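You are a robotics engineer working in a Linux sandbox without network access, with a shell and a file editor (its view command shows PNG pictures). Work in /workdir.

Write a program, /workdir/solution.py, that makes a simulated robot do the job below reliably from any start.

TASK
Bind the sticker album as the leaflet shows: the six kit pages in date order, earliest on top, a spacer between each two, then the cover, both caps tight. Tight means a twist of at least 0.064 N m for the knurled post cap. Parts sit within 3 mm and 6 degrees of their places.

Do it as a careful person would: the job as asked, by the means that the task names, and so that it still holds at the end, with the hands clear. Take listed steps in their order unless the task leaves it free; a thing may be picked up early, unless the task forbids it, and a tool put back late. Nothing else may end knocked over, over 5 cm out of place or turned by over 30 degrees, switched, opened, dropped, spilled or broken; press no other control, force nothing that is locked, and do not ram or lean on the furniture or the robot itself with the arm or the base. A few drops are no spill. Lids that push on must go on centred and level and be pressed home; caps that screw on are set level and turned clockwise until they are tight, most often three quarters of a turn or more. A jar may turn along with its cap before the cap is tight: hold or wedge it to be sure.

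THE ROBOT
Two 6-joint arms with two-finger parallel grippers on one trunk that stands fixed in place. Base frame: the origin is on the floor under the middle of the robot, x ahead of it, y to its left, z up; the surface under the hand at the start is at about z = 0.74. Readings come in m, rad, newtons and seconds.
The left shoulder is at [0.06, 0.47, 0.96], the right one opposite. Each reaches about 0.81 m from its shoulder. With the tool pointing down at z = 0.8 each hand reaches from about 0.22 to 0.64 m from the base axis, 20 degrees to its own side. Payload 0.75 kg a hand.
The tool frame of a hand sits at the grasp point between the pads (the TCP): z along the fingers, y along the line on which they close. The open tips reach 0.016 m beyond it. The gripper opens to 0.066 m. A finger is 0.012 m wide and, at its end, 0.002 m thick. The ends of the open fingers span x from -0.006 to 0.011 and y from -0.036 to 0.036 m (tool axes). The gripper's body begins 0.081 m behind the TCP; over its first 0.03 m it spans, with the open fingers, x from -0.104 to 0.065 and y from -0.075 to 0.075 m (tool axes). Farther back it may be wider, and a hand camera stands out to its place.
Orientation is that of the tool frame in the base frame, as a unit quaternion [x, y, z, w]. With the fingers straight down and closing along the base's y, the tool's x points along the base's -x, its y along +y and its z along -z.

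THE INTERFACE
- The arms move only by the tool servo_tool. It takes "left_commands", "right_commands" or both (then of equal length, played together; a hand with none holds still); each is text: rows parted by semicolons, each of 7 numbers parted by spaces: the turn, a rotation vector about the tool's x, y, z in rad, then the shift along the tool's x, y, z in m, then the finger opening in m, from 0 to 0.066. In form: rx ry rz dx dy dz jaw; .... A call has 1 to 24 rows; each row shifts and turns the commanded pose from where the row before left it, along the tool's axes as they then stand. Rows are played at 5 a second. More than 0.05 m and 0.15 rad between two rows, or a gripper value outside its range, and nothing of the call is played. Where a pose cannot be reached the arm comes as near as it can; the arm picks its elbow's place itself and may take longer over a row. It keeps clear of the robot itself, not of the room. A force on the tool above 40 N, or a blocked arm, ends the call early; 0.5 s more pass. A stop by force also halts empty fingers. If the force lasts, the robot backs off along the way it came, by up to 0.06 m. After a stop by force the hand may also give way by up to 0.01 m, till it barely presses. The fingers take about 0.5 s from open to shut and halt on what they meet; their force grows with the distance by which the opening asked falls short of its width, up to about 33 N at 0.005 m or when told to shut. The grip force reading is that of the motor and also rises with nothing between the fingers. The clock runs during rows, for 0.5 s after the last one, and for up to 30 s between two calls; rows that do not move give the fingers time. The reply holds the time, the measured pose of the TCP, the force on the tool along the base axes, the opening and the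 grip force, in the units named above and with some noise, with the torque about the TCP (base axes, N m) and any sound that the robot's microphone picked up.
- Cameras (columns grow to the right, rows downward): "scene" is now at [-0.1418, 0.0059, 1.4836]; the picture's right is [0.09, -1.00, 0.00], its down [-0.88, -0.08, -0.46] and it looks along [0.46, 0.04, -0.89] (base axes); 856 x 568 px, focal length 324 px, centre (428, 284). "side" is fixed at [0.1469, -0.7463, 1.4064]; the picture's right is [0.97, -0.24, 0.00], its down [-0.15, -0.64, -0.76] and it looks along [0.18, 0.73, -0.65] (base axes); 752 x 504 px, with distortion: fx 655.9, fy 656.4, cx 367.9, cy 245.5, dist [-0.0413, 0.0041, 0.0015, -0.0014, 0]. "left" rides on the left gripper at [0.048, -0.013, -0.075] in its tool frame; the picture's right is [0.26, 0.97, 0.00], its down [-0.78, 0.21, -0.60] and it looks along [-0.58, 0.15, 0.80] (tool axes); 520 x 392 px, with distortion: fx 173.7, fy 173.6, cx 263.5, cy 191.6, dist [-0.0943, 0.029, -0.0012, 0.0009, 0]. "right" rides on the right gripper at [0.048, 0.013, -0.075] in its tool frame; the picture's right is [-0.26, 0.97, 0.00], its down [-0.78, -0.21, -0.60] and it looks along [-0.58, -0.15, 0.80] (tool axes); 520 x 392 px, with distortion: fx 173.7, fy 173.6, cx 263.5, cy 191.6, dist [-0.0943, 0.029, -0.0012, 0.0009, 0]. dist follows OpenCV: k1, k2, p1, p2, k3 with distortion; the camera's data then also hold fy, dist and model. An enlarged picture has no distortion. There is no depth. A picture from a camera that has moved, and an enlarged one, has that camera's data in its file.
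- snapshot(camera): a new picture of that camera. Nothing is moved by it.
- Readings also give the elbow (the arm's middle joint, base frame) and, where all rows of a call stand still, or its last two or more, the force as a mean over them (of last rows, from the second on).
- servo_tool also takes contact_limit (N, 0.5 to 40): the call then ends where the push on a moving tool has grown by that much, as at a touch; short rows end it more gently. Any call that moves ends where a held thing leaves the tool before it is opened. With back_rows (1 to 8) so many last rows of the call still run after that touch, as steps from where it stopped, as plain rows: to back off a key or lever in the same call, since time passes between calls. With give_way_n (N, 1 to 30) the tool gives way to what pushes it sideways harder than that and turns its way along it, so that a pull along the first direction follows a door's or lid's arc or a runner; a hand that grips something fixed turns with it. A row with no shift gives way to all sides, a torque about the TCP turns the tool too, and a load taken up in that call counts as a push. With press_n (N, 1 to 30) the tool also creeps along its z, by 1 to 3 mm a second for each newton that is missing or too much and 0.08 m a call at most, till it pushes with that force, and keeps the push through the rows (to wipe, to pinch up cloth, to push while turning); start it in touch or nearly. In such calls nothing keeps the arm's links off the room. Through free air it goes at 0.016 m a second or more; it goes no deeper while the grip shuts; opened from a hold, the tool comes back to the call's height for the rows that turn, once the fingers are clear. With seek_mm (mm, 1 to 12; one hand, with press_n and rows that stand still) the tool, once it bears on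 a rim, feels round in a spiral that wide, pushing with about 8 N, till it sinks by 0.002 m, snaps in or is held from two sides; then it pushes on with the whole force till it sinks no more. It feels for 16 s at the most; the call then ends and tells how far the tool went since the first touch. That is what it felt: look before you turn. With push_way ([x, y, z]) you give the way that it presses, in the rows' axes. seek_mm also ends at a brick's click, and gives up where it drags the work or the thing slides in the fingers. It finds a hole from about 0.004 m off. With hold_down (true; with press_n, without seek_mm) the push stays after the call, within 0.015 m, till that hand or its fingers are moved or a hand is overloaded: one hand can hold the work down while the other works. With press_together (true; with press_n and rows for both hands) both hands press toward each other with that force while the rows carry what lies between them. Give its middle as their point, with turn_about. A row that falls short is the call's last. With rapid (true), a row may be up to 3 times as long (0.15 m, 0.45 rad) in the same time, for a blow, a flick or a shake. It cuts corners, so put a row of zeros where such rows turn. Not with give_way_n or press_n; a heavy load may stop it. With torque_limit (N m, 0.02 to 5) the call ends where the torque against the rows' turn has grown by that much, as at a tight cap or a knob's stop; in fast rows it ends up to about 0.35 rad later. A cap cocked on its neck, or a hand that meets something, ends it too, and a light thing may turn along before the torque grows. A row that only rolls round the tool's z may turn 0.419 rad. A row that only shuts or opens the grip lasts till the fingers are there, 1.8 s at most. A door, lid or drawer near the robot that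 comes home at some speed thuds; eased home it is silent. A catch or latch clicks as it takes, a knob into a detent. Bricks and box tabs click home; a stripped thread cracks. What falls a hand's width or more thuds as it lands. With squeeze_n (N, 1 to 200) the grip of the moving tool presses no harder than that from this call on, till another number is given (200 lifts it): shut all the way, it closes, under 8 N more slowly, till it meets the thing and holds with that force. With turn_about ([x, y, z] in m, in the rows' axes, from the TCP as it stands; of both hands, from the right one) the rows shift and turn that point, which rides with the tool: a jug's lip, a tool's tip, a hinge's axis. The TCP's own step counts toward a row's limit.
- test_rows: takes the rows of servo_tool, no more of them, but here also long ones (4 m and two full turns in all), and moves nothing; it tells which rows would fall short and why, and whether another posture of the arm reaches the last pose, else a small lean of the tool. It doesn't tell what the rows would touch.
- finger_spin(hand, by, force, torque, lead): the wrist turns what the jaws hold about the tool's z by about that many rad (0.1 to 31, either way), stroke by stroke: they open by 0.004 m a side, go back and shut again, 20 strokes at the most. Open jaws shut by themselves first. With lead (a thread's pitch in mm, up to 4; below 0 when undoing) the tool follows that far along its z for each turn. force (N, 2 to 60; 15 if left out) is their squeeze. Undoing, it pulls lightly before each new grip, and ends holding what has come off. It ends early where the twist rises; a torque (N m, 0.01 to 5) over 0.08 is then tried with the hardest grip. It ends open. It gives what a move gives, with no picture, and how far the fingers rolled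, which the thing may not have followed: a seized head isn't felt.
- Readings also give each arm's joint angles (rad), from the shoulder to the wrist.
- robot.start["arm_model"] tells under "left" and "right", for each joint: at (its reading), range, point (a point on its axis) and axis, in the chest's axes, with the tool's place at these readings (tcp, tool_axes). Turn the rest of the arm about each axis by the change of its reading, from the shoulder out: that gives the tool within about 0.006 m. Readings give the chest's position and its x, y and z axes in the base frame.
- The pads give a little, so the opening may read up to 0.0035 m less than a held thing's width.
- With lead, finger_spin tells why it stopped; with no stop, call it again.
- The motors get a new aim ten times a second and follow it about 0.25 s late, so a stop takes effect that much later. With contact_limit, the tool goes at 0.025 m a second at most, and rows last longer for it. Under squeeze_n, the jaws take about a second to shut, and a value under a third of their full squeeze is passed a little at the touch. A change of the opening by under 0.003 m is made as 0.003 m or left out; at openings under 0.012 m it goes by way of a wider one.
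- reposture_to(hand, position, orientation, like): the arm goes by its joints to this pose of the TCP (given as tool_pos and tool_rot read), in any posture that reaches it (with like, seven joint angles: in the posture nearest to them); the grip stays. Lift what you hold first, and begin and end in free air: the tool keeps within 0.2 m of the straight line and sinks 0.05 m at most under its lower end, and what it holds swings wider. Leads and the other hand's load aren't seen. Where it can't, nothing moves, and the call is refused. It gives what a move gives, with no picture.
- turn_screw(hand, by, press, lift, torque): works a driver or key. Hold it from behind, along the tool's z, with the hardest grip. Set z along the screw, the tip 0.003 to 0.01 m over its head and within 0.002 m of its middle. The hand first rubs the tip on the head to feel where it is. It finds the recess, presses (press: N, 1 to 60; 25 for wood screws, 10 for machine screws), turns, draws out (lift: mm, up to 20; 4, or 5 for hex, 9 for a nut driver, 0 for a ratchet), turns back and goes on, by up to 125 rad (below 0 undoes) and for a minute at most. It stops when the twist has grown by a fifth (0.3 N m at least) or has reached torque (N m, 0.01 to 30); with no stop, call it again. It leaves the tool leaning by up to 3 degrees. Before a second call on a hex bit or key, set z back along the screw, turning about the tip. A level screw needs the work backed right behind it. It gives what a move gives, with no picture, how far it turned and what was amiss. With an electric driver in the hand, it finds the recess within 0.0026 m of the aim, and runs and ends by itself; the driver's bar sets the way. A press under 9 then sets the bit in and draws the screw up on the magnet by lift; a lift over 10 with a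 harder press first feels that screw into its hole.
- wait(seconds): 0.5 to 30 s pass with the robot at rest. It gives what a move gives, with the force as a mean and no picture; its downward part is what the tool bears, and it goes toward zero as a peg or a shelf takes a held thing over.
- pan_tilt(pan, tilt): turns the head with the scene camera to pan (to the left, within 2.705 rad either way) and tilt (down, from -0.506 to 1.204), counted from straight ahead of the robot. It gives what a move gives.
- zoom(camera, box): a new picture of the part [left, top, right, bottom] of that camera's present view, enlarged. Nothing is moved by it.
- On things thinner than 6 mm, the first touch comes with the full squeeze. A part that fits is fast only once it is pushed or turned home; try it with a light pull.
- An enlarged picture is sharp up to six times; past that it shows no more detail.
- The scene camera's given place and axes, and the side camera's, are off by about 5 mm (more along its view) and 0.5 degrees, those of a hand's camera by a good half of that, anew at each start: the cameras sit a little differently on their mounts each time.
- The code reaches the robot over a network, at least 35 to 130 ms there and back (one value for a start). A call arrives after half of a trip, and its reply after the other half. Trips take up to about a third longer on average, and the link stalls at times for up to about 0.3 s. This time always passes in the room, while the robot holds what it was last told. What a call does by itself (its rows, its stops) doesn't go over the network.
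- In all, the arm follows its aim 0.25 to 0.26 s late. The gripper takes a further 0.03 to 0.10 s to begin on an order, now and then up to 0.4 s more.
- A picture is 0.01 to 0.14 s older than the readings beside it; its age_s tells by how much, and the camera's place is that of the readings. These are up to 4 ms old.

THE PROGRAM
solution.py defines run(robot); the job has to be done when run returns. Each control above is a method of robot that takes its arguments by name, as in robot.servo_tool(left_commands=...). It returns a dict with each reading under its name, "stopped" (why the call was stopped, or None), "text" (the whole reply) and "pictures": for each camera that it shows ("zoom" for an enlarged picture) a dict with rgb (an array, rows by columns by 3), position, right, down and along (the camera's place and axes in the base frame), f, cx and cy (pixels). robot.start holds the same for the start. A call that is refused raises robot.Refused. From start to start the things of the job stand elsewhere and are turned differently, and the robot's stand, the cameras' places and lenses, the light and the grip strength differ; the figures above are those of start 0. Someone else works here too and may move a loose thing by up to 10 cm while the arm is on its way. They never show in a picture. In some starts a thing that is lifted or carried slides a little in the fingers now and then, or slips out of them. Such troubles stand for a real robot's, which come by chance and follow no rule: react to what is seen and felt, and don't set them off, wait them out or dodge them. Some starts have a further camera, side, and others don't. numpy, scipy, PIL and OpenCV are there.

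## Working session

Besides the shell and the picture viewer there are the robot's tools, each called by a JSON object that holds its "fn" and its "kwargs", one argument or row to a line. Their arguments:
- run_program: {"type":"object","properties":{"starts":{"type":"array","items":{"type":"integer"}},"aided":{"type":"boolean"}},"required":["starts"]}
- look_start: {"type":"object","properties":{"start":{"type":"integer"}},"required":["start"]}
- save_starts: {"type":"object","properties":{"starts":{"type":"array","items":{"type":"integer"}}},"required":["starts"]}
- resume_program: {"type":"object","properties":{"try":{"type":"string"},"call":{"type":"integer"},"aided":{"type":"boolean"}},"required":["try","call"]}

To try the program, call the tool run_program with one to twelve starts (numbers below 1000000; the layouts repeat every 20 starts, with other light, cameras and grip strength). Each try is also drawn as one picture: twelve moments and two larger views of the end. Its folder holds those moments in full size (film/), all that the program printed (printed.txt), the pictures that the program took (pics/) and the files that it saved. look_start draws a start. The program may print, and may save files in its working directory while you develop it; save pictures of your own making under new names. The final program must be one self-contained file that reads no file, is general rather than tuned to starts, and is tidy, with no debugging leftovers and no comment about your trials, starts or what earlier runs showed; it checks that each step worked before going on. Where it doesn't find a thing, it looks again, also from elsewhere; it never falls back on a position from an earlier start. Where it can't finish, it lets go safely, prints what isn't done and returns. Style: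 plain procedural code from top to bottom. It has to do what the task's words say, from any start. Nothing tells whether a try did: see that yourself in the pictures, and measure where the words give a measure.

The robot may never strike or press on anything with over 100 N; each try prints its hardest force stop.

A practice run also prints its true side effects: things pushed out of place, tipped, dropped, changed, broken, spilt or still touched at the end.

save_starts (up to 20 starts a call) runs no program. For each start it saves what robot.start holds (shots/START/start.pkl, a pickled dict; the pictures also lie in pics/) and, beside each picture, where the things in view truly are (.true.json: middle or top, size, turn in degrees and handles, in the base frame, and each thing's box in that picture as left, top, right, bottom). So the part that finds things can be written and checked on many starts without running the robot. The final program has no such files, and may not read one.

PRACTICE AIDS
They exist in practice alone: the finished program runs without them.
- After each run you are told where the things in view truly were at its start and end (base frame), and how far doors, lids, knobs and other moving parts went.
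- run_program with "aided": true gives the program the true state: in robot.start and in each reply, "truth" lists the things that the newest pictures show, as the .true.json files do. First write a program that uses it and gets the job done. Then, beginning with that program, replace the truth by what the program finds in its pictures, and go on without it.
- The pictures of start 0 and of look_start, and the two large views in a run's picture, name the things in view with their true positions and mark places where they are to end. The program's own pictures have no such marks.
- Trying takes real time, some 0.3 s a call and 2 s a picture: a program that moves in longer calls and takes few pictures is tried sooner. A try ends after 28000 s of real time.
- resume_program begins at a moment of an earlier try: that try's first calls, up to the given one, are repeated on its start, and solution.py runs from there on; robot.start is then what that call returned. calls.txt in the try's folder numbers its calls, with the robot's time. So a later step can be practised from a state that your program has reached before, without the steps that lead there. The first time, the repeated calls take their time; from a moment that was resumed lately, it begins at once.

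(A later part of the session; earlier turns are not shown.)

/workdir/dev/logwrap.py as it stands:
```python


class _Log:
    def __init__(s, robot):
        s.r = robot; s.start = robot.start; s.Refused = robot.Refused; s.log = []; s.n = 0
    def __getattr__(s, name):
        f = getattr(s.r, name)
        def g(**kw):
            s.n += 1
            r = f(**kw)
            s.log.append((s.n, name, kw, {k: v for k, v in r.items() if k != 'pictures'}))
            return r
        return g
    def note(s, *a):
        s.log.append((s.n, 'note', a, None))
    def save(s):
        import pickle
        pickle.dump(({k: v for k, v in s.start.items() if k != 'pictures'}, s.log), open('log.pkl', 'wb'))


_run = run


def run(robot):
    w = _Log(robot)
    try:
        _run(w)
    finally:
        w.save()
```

```bash
cd /workdir && ls dev runs && cat dev/build.sh && cat dev/a_geom.py
```

```text
dev:
a_geom.py
an1.py
an2.py
an3.py
an4.py
an5.py
b_vis.py
build.sh
c_arm.py
d_look.py
exp1.py
exp2.py
exp3.py
exp4.py
fit0.py
kin.py
logwrap.py
o1.py
o2.py
util.py

runs:
002_start0
003_start0
004_start0
005_start0
005_start5
006_start0
006_start7
007_start0
008_start1
008_start10
008_start15
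008_start18
#!/bin/bash
# usage: build.sh main_file [nolog]
cd /workdir
cat dev/a_geom.py dev/b_vis.py dev/c_arm.py dev/d_look.py $(ls dev/[e-h]_*.py 2>/dev/null) $1 > solution.py
[ -z "$2" ] && cat dev/logwrap.py >> solution.py
python3 -m py_compile solution.py && wc -l solution.py
"""Bind the sticker album: pages and spacers onto the posts, then the cover, then both caps.

Poses are 4 x 4 matrices in the base frame, lengths are in metres. The frame of a flat part
lies on its underside, midway between its two holes, with x toward the hinge end.
"""
import cv2
import numpy as np
from scipy.ndimage import gaussian_filter1d
from scipy.optimize import linear_sum_assignment
from scipy.spatial.transform import Rotation

MM = 0.001
DEG = np.pi / 180

# The kit: each page's date (month, day), colour and the place of its index tab.
PAGES = {
    "red": ((8, 29), (190, 55, 52), 23.3 * MM),
    "blue": ((9, 5), (50, 92, 185), 14.0 * MM),
    "brown": ((9, 26), (115, 75, 45), 4.6 * MM),
    "orange": ((10, 17), (230, 128, 42), -4.6 * MM),
    "purple": ((10, 24), (122, 72, 165), -14.0 * MM),
    "green": ((12, 5), (72, 150, 70), -23.3 * MM),
}
WHITE, BLACK, MAT, WOOD, YELLOW = (230, 226, 220), (60, 58, 60), (68, 86, 114), (195, 165, 115), (235, 190, 50)
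PANELS = [(-41.0, -16.8, -23.9, 23.9), (-76.2, -46.7, -22.2, 22.2),
          (-110.15, -80.7, -22.2, 22.2), (-144.25, -114.9, -22.2, 22.2)]
COVER_LABEL = (-50.1, -23.85, -23.05, 23.05)
FLOWERS = [(-70.5, 14.5, 9.0, 4.0), (-87.5, -12.5, 13.0, 6.5), (-122.5, 8.0, 19.5, 9.5)]
STOPS = [(-161, -137, 29.5, 35.9), (-161, -137, -35.9, -29.5), (-21, 3, 29.5, 35.9), (-21, 3, -35.9, -29.5),
         (-177.3, -169.6, -20, 20), (11.4, 18.4, -20, 20)]
MAT_Z = 0.749                    # top of the board
MAT_HALF = (0.160, 0.360)
JIG_ON_MAT = (0.129, -0.044)     # where the stops put the middle between the posts
HOLE_Y = 19 * MM
POST_TOP = 40 * MM               # above the board
RISER = 8 * MM
CAP_RADIUS, CAP_HEIGHT = 8 * MM, 13.5 * MM


# ---------------------------------------------------------------- poses

def rot(vector):
    return Rotation.from_rotvec(vector).as_matrix()


def rotvec(matrix):
    return Rotation.from_matrix(matrix[:3, :3]).as_rotvec()


def pose(position=(0, 0, 0), turn=(0, 0, 0)):
    T = np.eye(4)
    T[:3, :3] = rot(turn) if np.ndim(turn) == 1 else turn
    T[:3, 3] = position
    return T


def flat(x, y, z, yaw=0.0):
    return pose((x, y, z), (0, 0, yaw))


def inv(T):
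    return pose(-T[:3, :3].T @ T[:3, 3], T[:3, :3].T)


def apply(T, points):
    return np.asarray(points, float) @ T[:3, :3].T + T[:3, 3]


def yaw_of(T):
    return np.arctan2(T[1, 0], T[0, 0])


def tilt_of(T):
    return np.arccos(np.clip(T[2, 2], -1, 1))


def gap(A, B):
    """Shift and turn, along the base axes, that take pose B to pose A."""
    return np.r_[A[:3, 3] - B[:3, 3], rotvec(A[:3, :3] @ B[:3, :3].T)]


def nudged(T, step):
    return pose(T[:3, 3] + step[:3], rot(step[3:]) @ T[:3, :3])


def wrap(angle):
    return (angle + np.pi) % (2 * np.pi) - np.pi


class Unfinished(Exception):
    """The job can't be carried on."""
```

```bash
cd /workdir && cat dev/b_vis.py
```

```text
# ---------------------------------------------------------------- what the parts look like
# An edge is a row of: middle (3), half its length (3), the way across it (3), its sort.
# Brightness falls along the way across, except for a grid line, which is a bright ridge.

WHITE_EDGE, WOOD_EDGE, GRID_LINE = 0, 1, 2


def box_edges(box, z, sort, corner=0.0, piece=11.0):
    x0, x1, y0, y1 = box
    rows = []
    for axis, low, high, sides in ((0, x0, x1, (y0, y1)), (1, y0, y1, (x0, x1))):
        ends = np.linspace(low + corner, high - corner, max(1, round((high - low) / piece)) + 1)
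        for a, b in zip(ends, ends[1:]):
            for side, way in zip(sides, (-1, 1)):
                row = np.zeros(10)
                row[[axis, 1 - axis, 2, 3 + axis]] = np.array([(a + b) / 2, side, z, 0.45 * (b - a)]) * MM
                row[7 - axis], row[9] = way, sort
                rows.append(row)
    return np.array(rows)


def hole_edges(z):
    rows = []
    for y in (-HOLE_Y, HOLE_Y):
        for angle in np.arange(8) * np.pi / 4:
            c, s = np.cos(angle), np.sin(angle)
            rows.append([2.97 * MM * c, y + 2.97 * MM * s, z * MM, -0.7 * MM * s, 0.7 * MM * c, 0, -c, -s, 0, WHITE_EDGE])
    return np.array(rows)


def grid_edges():
    along_y = [[x, y, 0, 0, 0.0075, 0, 1, 0, 0, GRID_LINE]
               for x in np.linspace(-0.14, 0.14, 15) for y in np.linspace(-0.33, 0.33, 34)]
    along_x = [[x, y, 0, 0.0075, 0, 0, 0, 1, 0, GRID_LINE]
               for x in np.linspace(-0.13, 0.13, 14) for y in np.linspace(-0.34, 0.34, 35)]
    return np.array(along_y + along_x)


def moved_edges(T, edges):
    R = T[:3, :3].T
    return np.hstack([apply(T, edges[:, :3]), edges[:, 3:6] @ R, edges[:, 6:9] @ R, edges[:, 9:]])


EDGES = {
    "page": np.vstack([box_edges(panel, 4, WHITE_EDGE, 2.0) for panel in PANELS]),
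    "cover": box_edges(COVER_LABEL, 3, WHITE_EDGE, 3.0, 5.0),
    "spacer": np.vstack([box_edges((-10, 10, -28, 28), 3, WHITE_EDGE, 0.5, 6.0), hole_edges(3)]),
    "stops": np.vstack([box_edges(stop, 2.5, WOOD_EDGE, 0.5, 12.0) for stop in STOPS]),
    "grid": grid_edges(),
}
OUTLINE = {"page": (-167, 11, -28, 28, 4), "cover": (-155, 11, -29, 29, 3), "spacer": (-10, 10, -28, 28, 3),
           "back": (-169, 11, -29, 29, 3), "cap": (-8, 8, -8, 8, 14)}


def kind_of(name):
    return "page" if name in PAGES else name.split()[0]


def inside(box, x, y, margin=0.0):
    return (x > box[0] - margin) & (x < box[1] + margin) & (y > box[2] - margin) & (y < box[3] + margin)


def paint(name, x, y):
    """Colour of a part's top at places x, y (mm, its own frame); NaN where the part isn't."""
    kind = kind_of(name)
    colour = np.full(x.shape + (3,), np.nan, np.float32)
    if kind == "page":
        tab = PAGES[name][2] / MM
        colour[inside((-154, 11, -28, 28), x, y) | inside((-167, -153, tab - 4.5, tab + 4.5), x, y)] = PAGES[name][1]
        for panel in PANELS:
            colour[inside(panel, x, y)] = WHITE
    elif kind == "cover":
        colour[inside(OUTLINE[kind], x, y)] = BLACK
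        colour[inside(COVER_LABEL, x, y)] = WHITE
        for cx, cy, outer, inner in FLOWERS:
            radius = np.hypot(x - cx, y - cy)
            colour[(radius < outer) & (radius > inner)] = YELLOW
    elif kind == "spacer":
        colour[inside(OUTLINE[kind], x, y)] = WHITE
        colour[np.hypot(x, abs(y) - HOLE_Y / MM) < 3] = BLACK
    elif kind == "back":
        colour[inside(OUTLINE[kind], x, y)] = BLACK
        for stop in STOPS:
            colour[inside(stop, x, y)] = WOOD
    return colour


# ---------------------------------------------------------------- pictures

def view_of(picture):
    axes = np.array([picture["right"], picture["down"], picture["along"]], float).T
    u, _, vt = np.linalg.svd(axes)
    return {"rgb": picture["rgb"].astype(np.float32), "read": pose(picture["position"], u @ vt),
            "f": np.array([picture["f"], picture.get("fy", picture["f"])]),
            "c": np.array([picture["cx"], picture["cy"]]) - 0.5, "dist": picture.get("dist")}


def project(view, points):
    """Pixels of points given in the camera's frame; far outside the picture if behind it."""
    depth = np.maximum(points[..., 2], 1e-4)
    x, y = np.clip(points[..., 0] / depth, -9, 9), np.clip(points[..., 1] / depth, -9, 9)
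    if view["dist"] is not None:
        k1, k2, p1, p2, k3 = view["dist"]
        r = x * x + y * y
        g = 1 + r * (k1 + r * (k2 + r * k3))
        x, y = x * g + 2 * p1 * x * y + p2 * (r + 2 * x * x), y * g + p1 * (r + 2 * y * y) + 2 * p2 * x * y
    return np.stack([x, y], -1) * view["f"] + view["c"]


def in_picture(view, pixels, margin=1):
    height, width = view["rgb"].shape[:2]
    return inside((margin, width - 1 - margin, margin, height - 1 - margin), pixels[..., 0], pixels[..., 1])


def sample(image, pixels):
    table = np.clip(pixels, -1e4, 1e4).astype(np.float32).reshape(len(pixels), -1, 2)
    values = cv2.remap(image, table, None, cv2.INTER_LINEAR)
    return values.reshape(pixels.shape[:-1] + image.shape[2:])


def hidden(points, eye, blockers):
    """Which points the eye can't see because the top of one of the (kind, pose) blockers is in the way."""
    result = np.zeros(len(points), bool)
    for kind, T in blockers:
        local, origin = apply(inv(T), points) / MM, apply(inv(T), eye) / MM
        for z in (0, OUTLINE[kind][4]):
            share = (z - origin[2]) / np.minimum(local[:, 2] - origin[2], -1e-6)
            hit = origin + (local - origin) * share[:, None]
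            result |= (local[:, 2] < OUTLINE[kind][4] - 1) & (share > 0) & inside(OUTLINE[kind], hit[:, 0], hit[:, 1], 2.0)
    return result


def measure_edges(view, edges, reach):
    """Look for each edge (camera frame) within reach of where it is expected.

    Gives which edges were in view, which were found, their pixels, their normals and a sigma.
    """
    middle, half, across, sort = edges[:, :3], edges[:, 3:6], edges[:, 6:9], edges[:, 9]
    centre = project(view, middle)
    along = (project(view, middle + half) - project(view, middle - half)) / 2
    normal = along[:, ::-1] * [1, -1] / np.maximum(np.linalg.norm(along, axis=1), 1e-9)[:, None]
    scale = ((project(view, middle + across * MM) - centre) * normal).sum(1)
    normal, scale = normal * np.sign(scale)[:, None], abs(scale)
    grid = sort == GRID_LINE
    span = np.maximum(reach / MM * scale, 2.0)
    step = np.maximum(np.maximum(span / 13, 0.5), grid * 0.25 * scale)
    shown = in_picture(view, centre + along, 3) & in_picture(view, centre - along, 3) & (scale > np.where(grid, 0.45, 0.2))
    found, pixels = shown.copy(), centre.copy()
    if shown.any():
        ticks = np.arange(-20, 21)
        offsets = step[shown, None] * ticks
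        patch = sample(view["rgb"], centre[shown, None, None] + normal[shown, None, None] * offsets[..., None, None]
                       + along[shown, None, None] * np.linspace(-1, 1, 12)[:, None])
        level = np.choose(sort[shown, None, None].astype(int), [patch.min(3), patch[..., 0], patch.mean(3)]).mean(2) + 8
        fall = -gaussian_filter1d(level, 1.4, axis=1, order=1, mode="nearest")
        ridge = gaussian_filter1d(np.log(level), 1.2, axis=1) - gaussian_filter1d(np.log(level), 3.5, axis=1)
        matlike = ((patch[..., 2] > patch[..., 0] + 6) & (patch[..., 2] < 2.6 * patch[..., 0] + 10)).mean(2) > 0.9
        ridge[cv2.erode(matlike.astype(np.uint8), np.ones((1, 13))) == 0] = -1
        response = np.where(grid[shown, None], ridge, fall)
        peak = np.where(abs(offsets) <= span[shown, None], response, -1e9).argmax(1).clip(5, 35)
        rows = np.arange(len(peak))
        a, b, c = (response[rows, peak + k] for k in (-1, 0, 1))
        pixels[shown] += normal[shown] * (step[shown] * (peak - 20 + 0.5 * (a - c) / np.minimum(a - 2 * b + c, -1e-9)))[:, None]
        before, after = level[rows, peak - 4], level[rows, peak + 4]
        clear = np.where(grid[shown], (b > 0.004) & (np.minimum(a, c) > -1) & (abs(np.log(before / after)) < 0.12),
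                         (before > 1.25 * after) & (before - after > 18))
        found[shown] = clear & (b >= a) & (b >= c)
    sigma = np.where(grid, np.hypot(0.35, 0.35 * scale), np.hypot(0.2, 0.1 * scale))
    return shown, found, pixels, normal, sigma, scale


def fit_edges(views, edges, T, spread, reaches, prior=None):
    """Refine T, the pose of a set of edges in the camera's frame.

    The pose is varied along its own axes, about its own origin; spread is the sigma of the prior
    pose in these six, or their covariance. Gives the pose, its covariance, and which edges were in view and which fitted.
    """
    prior = T if prior is None else prior
    stiffness = np.linalg.inv(spread) if np.ndim(spread) == 2 else np.diag(1 / np.asarray(spread) ** 2)
    for reach in reaches:
        seen = [measure_edges(view, moved_edges(T, edges), reach) for view in views]
        for narrowing in (1.0, 0.6, 0.35, 0.2, 0.2):
            H, g = stiffness.copy(), np.zeros(6)
            off = inv(T) @ prior
            g += stiffness @ np.r_[off[:3, 3], rotvec(off)]
            fitted = np.zeros(len(edges), bool)
            for view, (_, found, pixels, normal, sigma, scale) in zip(views, seen):
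                points = edges[found, :3]
                base = project(view, apply(T, points))
                miss = ((pixels[found] - base) * normal[found]).sum(1)
                shifts = [np.broadcast_to(e, points.shape) for e in np.eye(3)] + [np.cross(e, points) for e in np.eye(3)]
                J = np.stack([((project(view, apply(T, points + 1e-5 * s)) - base) * normal[found]).sum(1) / 1e-5
                              for s in shifts], 1)
                width = np.maximum(2 * sigma[found], narrowing * 0.5 * reach / MM * scale[found])
                weight = 1 / (1 + (miss / width) ** 2) ** 2 / sigma[found] ** 2
                H += J.T @ (J * weight[:, None])
                g += J.T @ (weight * miss)
                fitted[np.flatnonzero(found)[abs(miss) < 2.5 * sigma[found]]] = True
            step = np.linalg.solve(H, g)
            T = T @ pose(step[:3], step[3:])
    return T, np.linalg.inv(H), np.any([s[0] for s in seen], 0), fitted


def colour_features(rgb):
    """Whiteness, red against green and yellow against blue."""
    r, g, b = np.moveaxis(rgb, -1, 0)
    return np.stack([rgb.min(-1), r - g, (r + g) / 2 - b], -1)


def search_colours(view, points, colours, T, spread, rounds=14):
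    """Rough pose of coloured points in the camera's frame, by a random search that narrows round T."""
    image = cv2.GaussianBlur(view["rgb"], (0, 0), 1.5)
    image = np.dstack([colour_features(image), image.max(2)]).astype(np.float32)
    dark = 0.22 * np.percentile(image[..., 3], 90)
    wanted = colour_features(colours)
    chance = np.random.default_rng(0)
    mean, cover = np.zeros(6), np.diag(np.asarray(spread) ** 2)
    for number in range(rounds):
        steps = chance.multivariate_normal(mean, cover, 900 if number == 0 else 250)
        moved = points @ np.swapaxes(rot(steps[:, 3:]), 1, 2) + steps[:, None, :3]
        pixels = project(view, apply(T, moved))
        values = sample(image, pixels)
        weight = (in_picture(view, pixels) & (values[..., 3] > dark))[..., None].astype(np.float32)
        count = weight.sum(1, keepdims=True) + 1e-6
        a = (values[..., :3] - (values[..., :3] * weight).sum(1, keepdims=True) / count) * weight
        b = (wanted - (wanted * weight).sum(1, keepdims=True) / count) * weight
        score = (a * b).sum((1, 2)) / np.sqrt((a * a).sum((1, 2)) * (b * b).sum((1, 2)) + 1e-6)
        score -= 0.003 * ((steps / spread) ** 2).sum(1)
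        best = steps[np.argsort(-score)[:30]]
        mean, cover = best.mean(0), 1.5 * np.cov(best.T) + 0.1 * cover
    return T @ pose(mean[:3], mean[3:]), score.max()
```

```bash
cd /workdir && cat dev/c_arm.py && cat dev/d_look.py
```

```text
# ---------------------------------------------------------------- the arms
# An arm is steered by its "tips" frame: the tool's axes, at the middle between the fingertips.

JOINTS = [0, 1, 3, 4, 5, 6]
OPEN = 0.066
DOWN = np.diag([-1.0, 1.0, -1.0])
DEAD_BAND = np.array([2.5, 19.0, 8.0, 4.5, 4.5, 4.5]) * 1e-3      # half of each joint's friction lag, rad
SAG = np.array([0.0, 19.0, 8.0, 0.0, 0.0, 0.0]) * 1e-3            # the joint's mean offset from its aim
WRIST_REACH = 0.597
LOCAL_ERROR = np.array([0.5 * MM] * 3 + [0.12 * DEG] * 3)


def make_arm(start, name):
    model = start["arm_model"][name]
    chest = np.array(start["chest position"])
    axes = np.array(model["axis"])[JOINTS]
    arm = {"name": name, "at": np.array(model["at"])[JOINTS], "range": np.array(model["range"])[JOINTS],
           "axes": axes / np.linalg.norm(axes, axis=1)[:, None], "points": np.array(model["point"])[JOINTS] + chest,
           "home": pose(chest + model["tcp"], Rotation.from_matrix(np.transpose(model["tool_axes"])).as_matrix()),
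           "way": np.zeros(6), "sag": SAG.copy(), "jaw": OPEN, "held": None, "tips": pose((0.003, 0, 0.016)),
           "known": False, "parked": False}
    note_readings(arm, start)
    arm["aim"] = arm["read"]
    arm["mount"] = inv(arm["read"]) @ view_of(start["pictures"][name])["read"]
    # Errors of the readings: joint offsets, camera mount, stand, and a rest that changes from place to place.
    arm["error"] = np.zeros(24)
    arm["doubt"] = np.diag(np.r_[[0.01] * 3, 0.03, 0.02, 0.08, [0.003] * 3, [0.008] * 3,
                                 [0.012] * 3, [0.008] * 3, LOCAL_ERROR] ** 2)
    arm["last_look"] = arm["read"]
    return arm


def forward(arm, q):
    """Tool pose and Jacobian at joint angles q."""
    T, axes, points = np.eye(4), [], []
    for axis, point, turn in zip(arm["axes"], arm["points"], rot(arm["axes"] * (q - arm["at"])[:, None])):
        axes.append(T[:3, :3] @ axis)
        points.append(apply(T, point))
        T = T @ pose(point - turn @ point, turn)
    T = T @ arm["home"]
    return T, np.vstack([np.cross(axes, T[:3, 3] - np.array(points)).T, np.transpose(axes)])


def joints_for(arm, T, q):
    for _ in range(30):
        now, J = forward(arm, q)
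        miss = gap(T, now)
        if abs(miss).max() < 2e-6:
            break
        step = np.linalg.solve(J.T @ J + 1e-7 * np.eye(6), J.T @ miss)
        q = q + step * min(1.0, 0.3 / abs(step).max())
        q[2] = max(q[2], 0.1)
    return q


def note_readings(arm, reply):
    name = arm["name"]
    arm["read"] = pose(reply[name + "_tool_pos"], Rotation.from_quat(reply[name + "_tool_rot"]).as_matrix())
    arm["q"] = joints_for(arm, arm["read"], np.array(reply[name + "_joint angles"])[JOINTS])
    arm["width"] = reply[name + "_gripper_width"]
    arm["force"] = np.array(reply[name + "_contact_force"])
    arm["torque"] = np.array(reply[name + "_torque"])


def error_map(arm, q):
    """How the errors of the readings shift and turn the tool at joint angles q."""
    T, J = forward(arm, q)
    stand = np.eye(6)
    stand[:3, 3:] = np.cross(np.eye(3), T[:3, 3] - (0.45, 0.0, MAT_Z)).T
    return np.hstack([J, np.kron(np.eye(2), T[:3, :3]), stand, np.eye(6)])


def true_tool(arm):
    return nudged(arm["read"], error_map(arm, arm["q"]) @ arm["error"])


def tips_of(arm):
    return true_tool(arm) @ arm["tips"]


def joints_at(arm, tips, q):
    """The joint readings at which the fingertips truly have this pose."""
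    tool = tips @ inv(arm["tips"])
    for _ in range(2):
        q = joints_for(arm, nudged(tool, -error_map(arm, q) @ arm["error"]), q)
    return q


def learn_error(arm, tool, doubt):
    """Kalman update from a true tool pose that was seen with this covariance."""
    keep = np.ones(24)
    keep[18:] = np.exp(-np.linalg.norm(gap(arm["read"], arm["last_look"]) * [1, 1, 1, 0.2, 0.2, 0.2]) / 0.1 - 0.1)
    x = arm["error"] * keep
    P = arm["doubt"] * np.outer(keep, keep) + np.diag((1 - keep ** 2) * np.r_[np.zeros(18), LOCAL_ERROR] ** 2)
    A = error_map(arm, arm["q"])
    gain = P @ A.T @ np.linalg.inv(A @ P @ A.T + doubt)
    arm["error"] = x + gain @ (gap(tool, arm["read"]) - A @ x)
    arm["doubt"] = P - gain @ A @ P
    arm["last_look"], arm["known"] = arm["read"], True


def send(job, arm, aims, **options):
    """Play commanded tool poses as rows. Gives the reason if the robot stopped early."""
    for first in range(0, len(aims), 24):
        rows = []
        for aim in aims[first:first + 24]:
            step = inv(arm["aim"]) @ aim
            rows.append(" ".join("%.7f" % v for v in [*rotvec(step), *step[:3, 3], arm["jaw"]]))
            arm["aim"] = aim
        reply = job["robot"].servo_tool(**{arm["name"] + "_commands": "; ".join(rows)}, **options)
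        for each in job["arms"]:
            note_readings(each, reply)
        arm["parked"] = False
        if reply["stopped"]:
            print(arm["name"], "arm stopped:", reply["stopped"])
            arm["aim"], arm["way"] = arm["read"], np.zeros(6)
            return reply["stopped"]
    return None


def follow(job, arm, path, **options):
    """Move through joint angles; each joint's aim leads by its friction lag."""
    aims, before, last = [], arm["q"], arm["aim"]
    for q in path:
        arm["way"] = np.clip(arm["way"] + (q - before) / 0.003, -1, 1)
        aim = forward(arm, q - arm["sag"] + DEAD_BAND * arm["way"])[0]
        whole = gap(aim, last)
        count = int(max(np.linalg.norm(whole[:3]) / 0.048, np.linalg.norm(whole[3:]) / 0.145)) + 1
        aims += [nudged(last, whole * (k + 1) / count) for k in range(count)]
        before, last = q, aim
    return send(job, arm, aims, **options)


def line(arm, waypoints, step):
    """Joint angles along straight lines from where the fingertips are through these poses."""
    path, here, q = [], tips_of(arm), arm["q"]
    for there in waypoints:
        whole = gap(there, here)
        count = int(max(np.linalg.norm(whole[:3]) / step, np.linalg.norm(whole[3:]) / 0.11)) + 1
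        for k in range(count):
            q = joints_at(arm, nudged(here, whole * (k + 1) / count), q)
            path.append(q)
        here = there
    return path


def move(job, arm, *waypoints, step=0.03, **options):
    return follow(job, arm, line(arm, waypoints, step), **options)


def raised(T, height):
    return nudged(T, np.array([0, 0, height, 0, 0, 0]))


def at_height(T, z):
    return raised(T, z - T[2, 3])


def settle(job, arm, tips, via=(), step=0.03):
    """Come down to a pose with every joint sliding, which ends far more exactly than a small step does."""
    path = line(arm, via, step)
    q = joints_at(arm, tips, path[-1] if path else arm["q"])
    sinking = q - joints_at(arm, raised(tips, 0.010), q)
    way = np.where(abs(sinking) > 0.002, np.sign(sinking), [1, 1, -1, 1, -1, 1])
    back = sinking + way * [0.010, 0.012, 0.014, 0.020, 0.020, 0.020]
    stop = follow(job, arm, path + [q - back * share for share in (1, 1, 0.66, 0.33, 0)])
    if not stop:
        arm["sag"] = arm["sag"] + arm["q"] - q
    return stop


def set_jaw(job, arm, opening, **options):
    arm["jaw"] = opening
    return send(job, arm, [arm["aim"]] * 2, **options)


def leaning(yaw, pitch):
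    """Tool axes with the fingers closing across the heading yaw and the wrist leaning back from it."""
    return rot([0, 0, yaw]) @ rot([0, -pitch, 0]) @ DOWN


def park(job, arm):
    if not arm["parked"]:
        here = tips_of(arm)
        side = np.sign(arm["points"][0, 1])
        move(job, arm, at_height(here, max(here[2, 3], MAT_Z + 0.11)), pose((0.27, 0.5 * side, 0.97), DOWN), step=0.04)
        arm["parked"] = True


# ---------------------------------------------------------------- looking

def snapshot(job, camera):
    return view_of(job["robot"].snapshot(camera=camera)["pictures"][camera])


def zoom(job, camera, points):
    """An enlarged picture of these points, given in the camera's frame."""
    wide = job["wide"][camera]
    height, width = wide["rgb"].shape[:2]
    pixels = np.clip(project(wide, np.asarray(points)), 0, (width - 1, height - 1))
    half = np.maximum(np.ptp(pixels, axis=0) / 2, (width / 14, height / 14))
    middle = np.clip((pixels.min(0) + pixels.max(0)) / 2, half, (width, height) - half)
    box = [int(v) for v in (*(middle - half), *(middle + half))]
    return view_of(job["robot"].zoom(camera=camera, box=box)["pictures"]["zoom"])


def corners(box, z=0.0):
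    return np.array([[x, y, z] for x in box[:2] for y in box[2:4]])


def top_view(views, camera, frame, box, size):
    """The pictures redrawn as if seen from above, on the plane of frame; rows run along y, columns along x."""
    x, y = np.meshgrid(np.arange(box[0], box[1], size), np.arange(box[2], box[3], size))
    points = apply(inv(camera) @ frame, np.dstack([x, y, 0 * x]))
    total, count = np.zeros(x.shape + (3,), np.float32), np.zeros(x.shape + (1,), np.float32)
    for view in views:
        pixels = project(view, points)
        blur = 0.35 * np.linalg.norm(pixels[len(x) // 2, 1] - pixels[len(x) // 2, 0]) + 0.1
        shown = in_picture(view, pixels)[..., None]
        total += sample(cv2.GaussianBlur(view["rgb"], (0, 0), blur), pixels) * shown
        count += shown
    return total / np.maximum(count, 1)


def find_board(job):
    """Find the blue mat with the scene camera, and that camera's true pose over it."""
    robot = job["robot"]
    for pan, tilt in ((0.0, 0.92), (0.25, 0.8), (-0.25, 1.05)):
        robot.pan_tilt(pan=pan, tilt=tilt)
        view = job["wide"]["scene"] = snapshot(job, "scene")
        box, size = (0.15, 0.95, -0.7, 0.7), 0.002
        red, _, blue = np.moveaxis(top_view([view], view["read"], flat(0, 0, MAT_Z), box, size), 2, 0)
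        mask = cv2.morphologyEx(((blue > 1.2 * red + 4) & (blue > 35)).astype(np.uint8), cv2.MORPH_OPEN, np.ones((3, 3)))
        outlines = cv2.findContours(mask, cv2.RETR_EXTERNAL, cv2.CHAIN_APPROX_SIMPLE)[0]
        if not outlines:
            continue
        rim = cv2.boxPoints(cv2.minAreaRect(max(outlines, key=cv2.contourArea))) * size + (box[0], box[2])
        short = min(rim[1] - rim[0], rim[2] - rim[1], key=np.linalg.norm)
        yaw = np.arctan(short[1] / short[0])
        board = flat(*rim.mean(0), MAT_Z, yaw) @ flat(np.linalg.norm(short) / 2 - MAT_HALF[0], 0, 0)
        job["board"], job["scene"] = board, view["read"]
        views = board_pictures(job)
        edges = np.vstack([EDGES["grid"], moved_edges(flat(*JIG_ON_MAT, 0), EDGES["stops"])])
        T, _, shown, fitted = fit_edges(views, edges, inv(view["read"]) @ board, [0.01] * 3 + [0.7 * DEG] * 3,
                                        (0.007, 0.004, 0.002, 0.0015))
        if fitted.sum() > 150 and fitted[edges[:, 9] == WOOD_EDGE].mean() > 0.5:
            seen = view["read"] @ T
            job["board"] = flat(seen[0, 3], seen[1, 3], MAT_Z, yaw_of(seen))
            job["scene"] = job["board"] @ inv(T)
            job["back"] = job["board"] @ flat(*JIG_ON_MAT, 0)
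            return views
    raise Unfinished("the board was not found")


SURVEY_BOX = (-0.21, 0.23, -0.46, 0.46)


def board_pictures(job):
    x0, x1, y0, y1 = SURVEY_BOX
    return [zoom(job, "scene", apply(inv(job["scene"]) @ job["board"], corners(half)))
            for half in ((x0, x1, y0, 0.01), (x0, x1, -0.01, y1))]


def matches(image, name, size, count):
    """The best places (score, x, y, yaw) of a part's pattern in a top view of SURVEY_BOX."""
    kind = kind_of(name)
    x0, x1, _, y1, _ = OUTLINE[kind]
    middle = (x0 + x1) / 2
    radius = int(np.hypot((x1 - x0) / 2 + 6, y1 + 6) * MM / size) + 1
    u, v = np.meshgrid(*[np.arange(-radius, radius + 1) * size / MM] * 2)
    channels = slice(0, 3 if kind == "cover" else 1)
    features = colour_features(image)[..., channels]
    energy = (features ** 2).sum(2)
    best, best_yaw = np.full(image.shape[:2], -1.0), np.zeros(image.shape[:2])
    for yaw in np.arange(0, 180 if kind == "spacer" else 360, 4) * DEG:
        x, y = middle + u * np.cos(yaw) + v * np.sin(yaw), v * np.cos(yaw) - u * np.sin(yaw)
        mask = inside(OUTLINE[kind], x, y, 5 if kind == "spacer" else 0).astype(np.float32)
        colour = paint(name, x, y)
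        pattern = colour_features(np.where(np.isnan(colour), np.float32(MAT), colour))[..., channels]
        pattern = (pattern - pattern[mask > 0].mean(0)) * mask[..., None]
        product, spread = 0, cv2.filter2D(energy, -1, mask)
        for k in range(pattern.shape[2]):
            product = product + cv2.filter2D(features[..., k], -1, pattern[..., k])
            spread -= cv2.filter2D(features[..., k], -1, mask) ** 2 / mask.sum()
        score = product / np.sqrt((pattern ** 2).sum() * (np.maximum(spread, 0) + 200 * mask.sum()))
        best_yaw[score > best] = yaw
        best = np.maximum(best, score)
    places = []
    for _ in range(count):
        row, column = np.unravel_index(best.argmax(), best.shape)
        yaw = wrap(best_yaw[row, column])
        centre = flat(SURVEY_BOX[0] + column * size, SURVEY_BOX[2] + row * size, 0, yaw)
        places.append((best[row, column], centre @ flat(-middle * MM, 0, 0)))
        cv2.circle(best, (int(column), int(row)), int(0.014 / size), -1, -1)
    return places


def fit_flat_part(views, camera, kind, T, spread, reaches=(0.004, 0.002, 0.001)):
    """Refine a part's pose T. Gives the pose, how many of its edges fitted, and their share of those in view."""
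    centre = flat(EDGES[kind][:, 0].mean(), 0, 0)
    seen, _, shown, fitted = fit_edges(views, moved_edges(inv(centre), EDGES[kind]), inv(camera) @ T @ centre, spread, reaches)
    return camera @ seen @ inv(centre), fitted.sum(), fitted.sum() / max(shown.sum(), 1)


def frame_colour(views, camera, T):
    """A page's colour between its white panels, as a share of their white."""
    border = [[x, y, 4] for x in (-14.5, -43.8, -78.4, -112.5, -149) for y in range(-20, 21, 5)]
    white = [[x, y, 4] for x in (-49, -74, -83, -108, -117, -142) for y in range(-16, 17, 4)]
    found = []
    for points in (border, white):
        pixels = [project(view, apply(inv(camera) @ T, np.array(points) * MM)) for view in views]
        found.append(np.median(np.vstack([sample(view["rgb"], p[:, None])[in_picture(view, p), 0]
                                          for view, p in zip(views, pixels)]), axis=0))
    return found[0] / found[1]


def hue_and_value(share):
    return np.r_[(share - share.mean()) / np.linalg.norm(share - share.mean()), share.max()]


def on_posts(job, T):
    return np.linalg.norm(gap(T, job["back"])[:2]) < 0.004


def survey(job, views=None):
    """Find all loose parts with the scene camera."""
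    if views is None:
        for arm in job["arms"]:
            park(job, arm)
        views = board_pictures(job)
    camera, size = job["scene"], 0.002
    image = top_view(views, camera, raised(job["board"], 0.010), SURVEY_BOX, size)
    found = {"page": [], "cover": [], "spacer": []}
    for name, count in (("red", 24), ("cover", 3), ("spacer", 14)):
        kind = kind_of(name)
        tries = []
        for score, place in matches(image, name, size, count):
            if score > 0.45:
                guess = raised(job["board"] @ place, RISER - 0.001)
                turned = guess @ flat(2 * EDGES[kind][:, 0].mean(), 0, 0, np.pi)
                for T in (guess, turned) if kind == "page" else (guess,):
                    T, _, share = fit_flat_part(views, camera, kind, T, [0.004, 0.004, 0.004, 0.02, 0.02, 0.05])
                    tries.append((share + 0.2 * score, share, T))
        for _, share, T in sorted(tries, key=lambda t: -t[0]):
            centre = apply(T, EDGES[kind][:, :3].mean(0))
            if share > 0.5 and all(np.linalg.norm(centre - apply(U, EDGES[kind][:, :3].mean(0))) > (0.015 if kind == "spacer" else 0.04)
                                   for U in found[kind]):
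                found[kind].append(T)
    loose = {kind: [T for T in poses if not on_posts(job, T)] for kind, poses in found.items()}
    parts = {"cover": T for T in loose["cover"][:1]}
    parts.update({"spacer %d" % k: T for k, T in enumerate(loose["spacer"])})
    names = [name for name in PAGES if name not in job["bound"]]
    if loose["page"] and names:
        cost = [[np.linalg.norm(hue_and_value(frame_colour(views, camera, T)) - hue_and_value(np.divide(PAGES[name][1], WHITE))) ** 2
                 for name in names] for T in loose["page"]]
        parts.update({names[n]: loose["page"][p] for p, n in zip(*linear_sum_assignment(cost)) if cost[p][n] < 0.4})
    job["parts"] = parts
    return views
```

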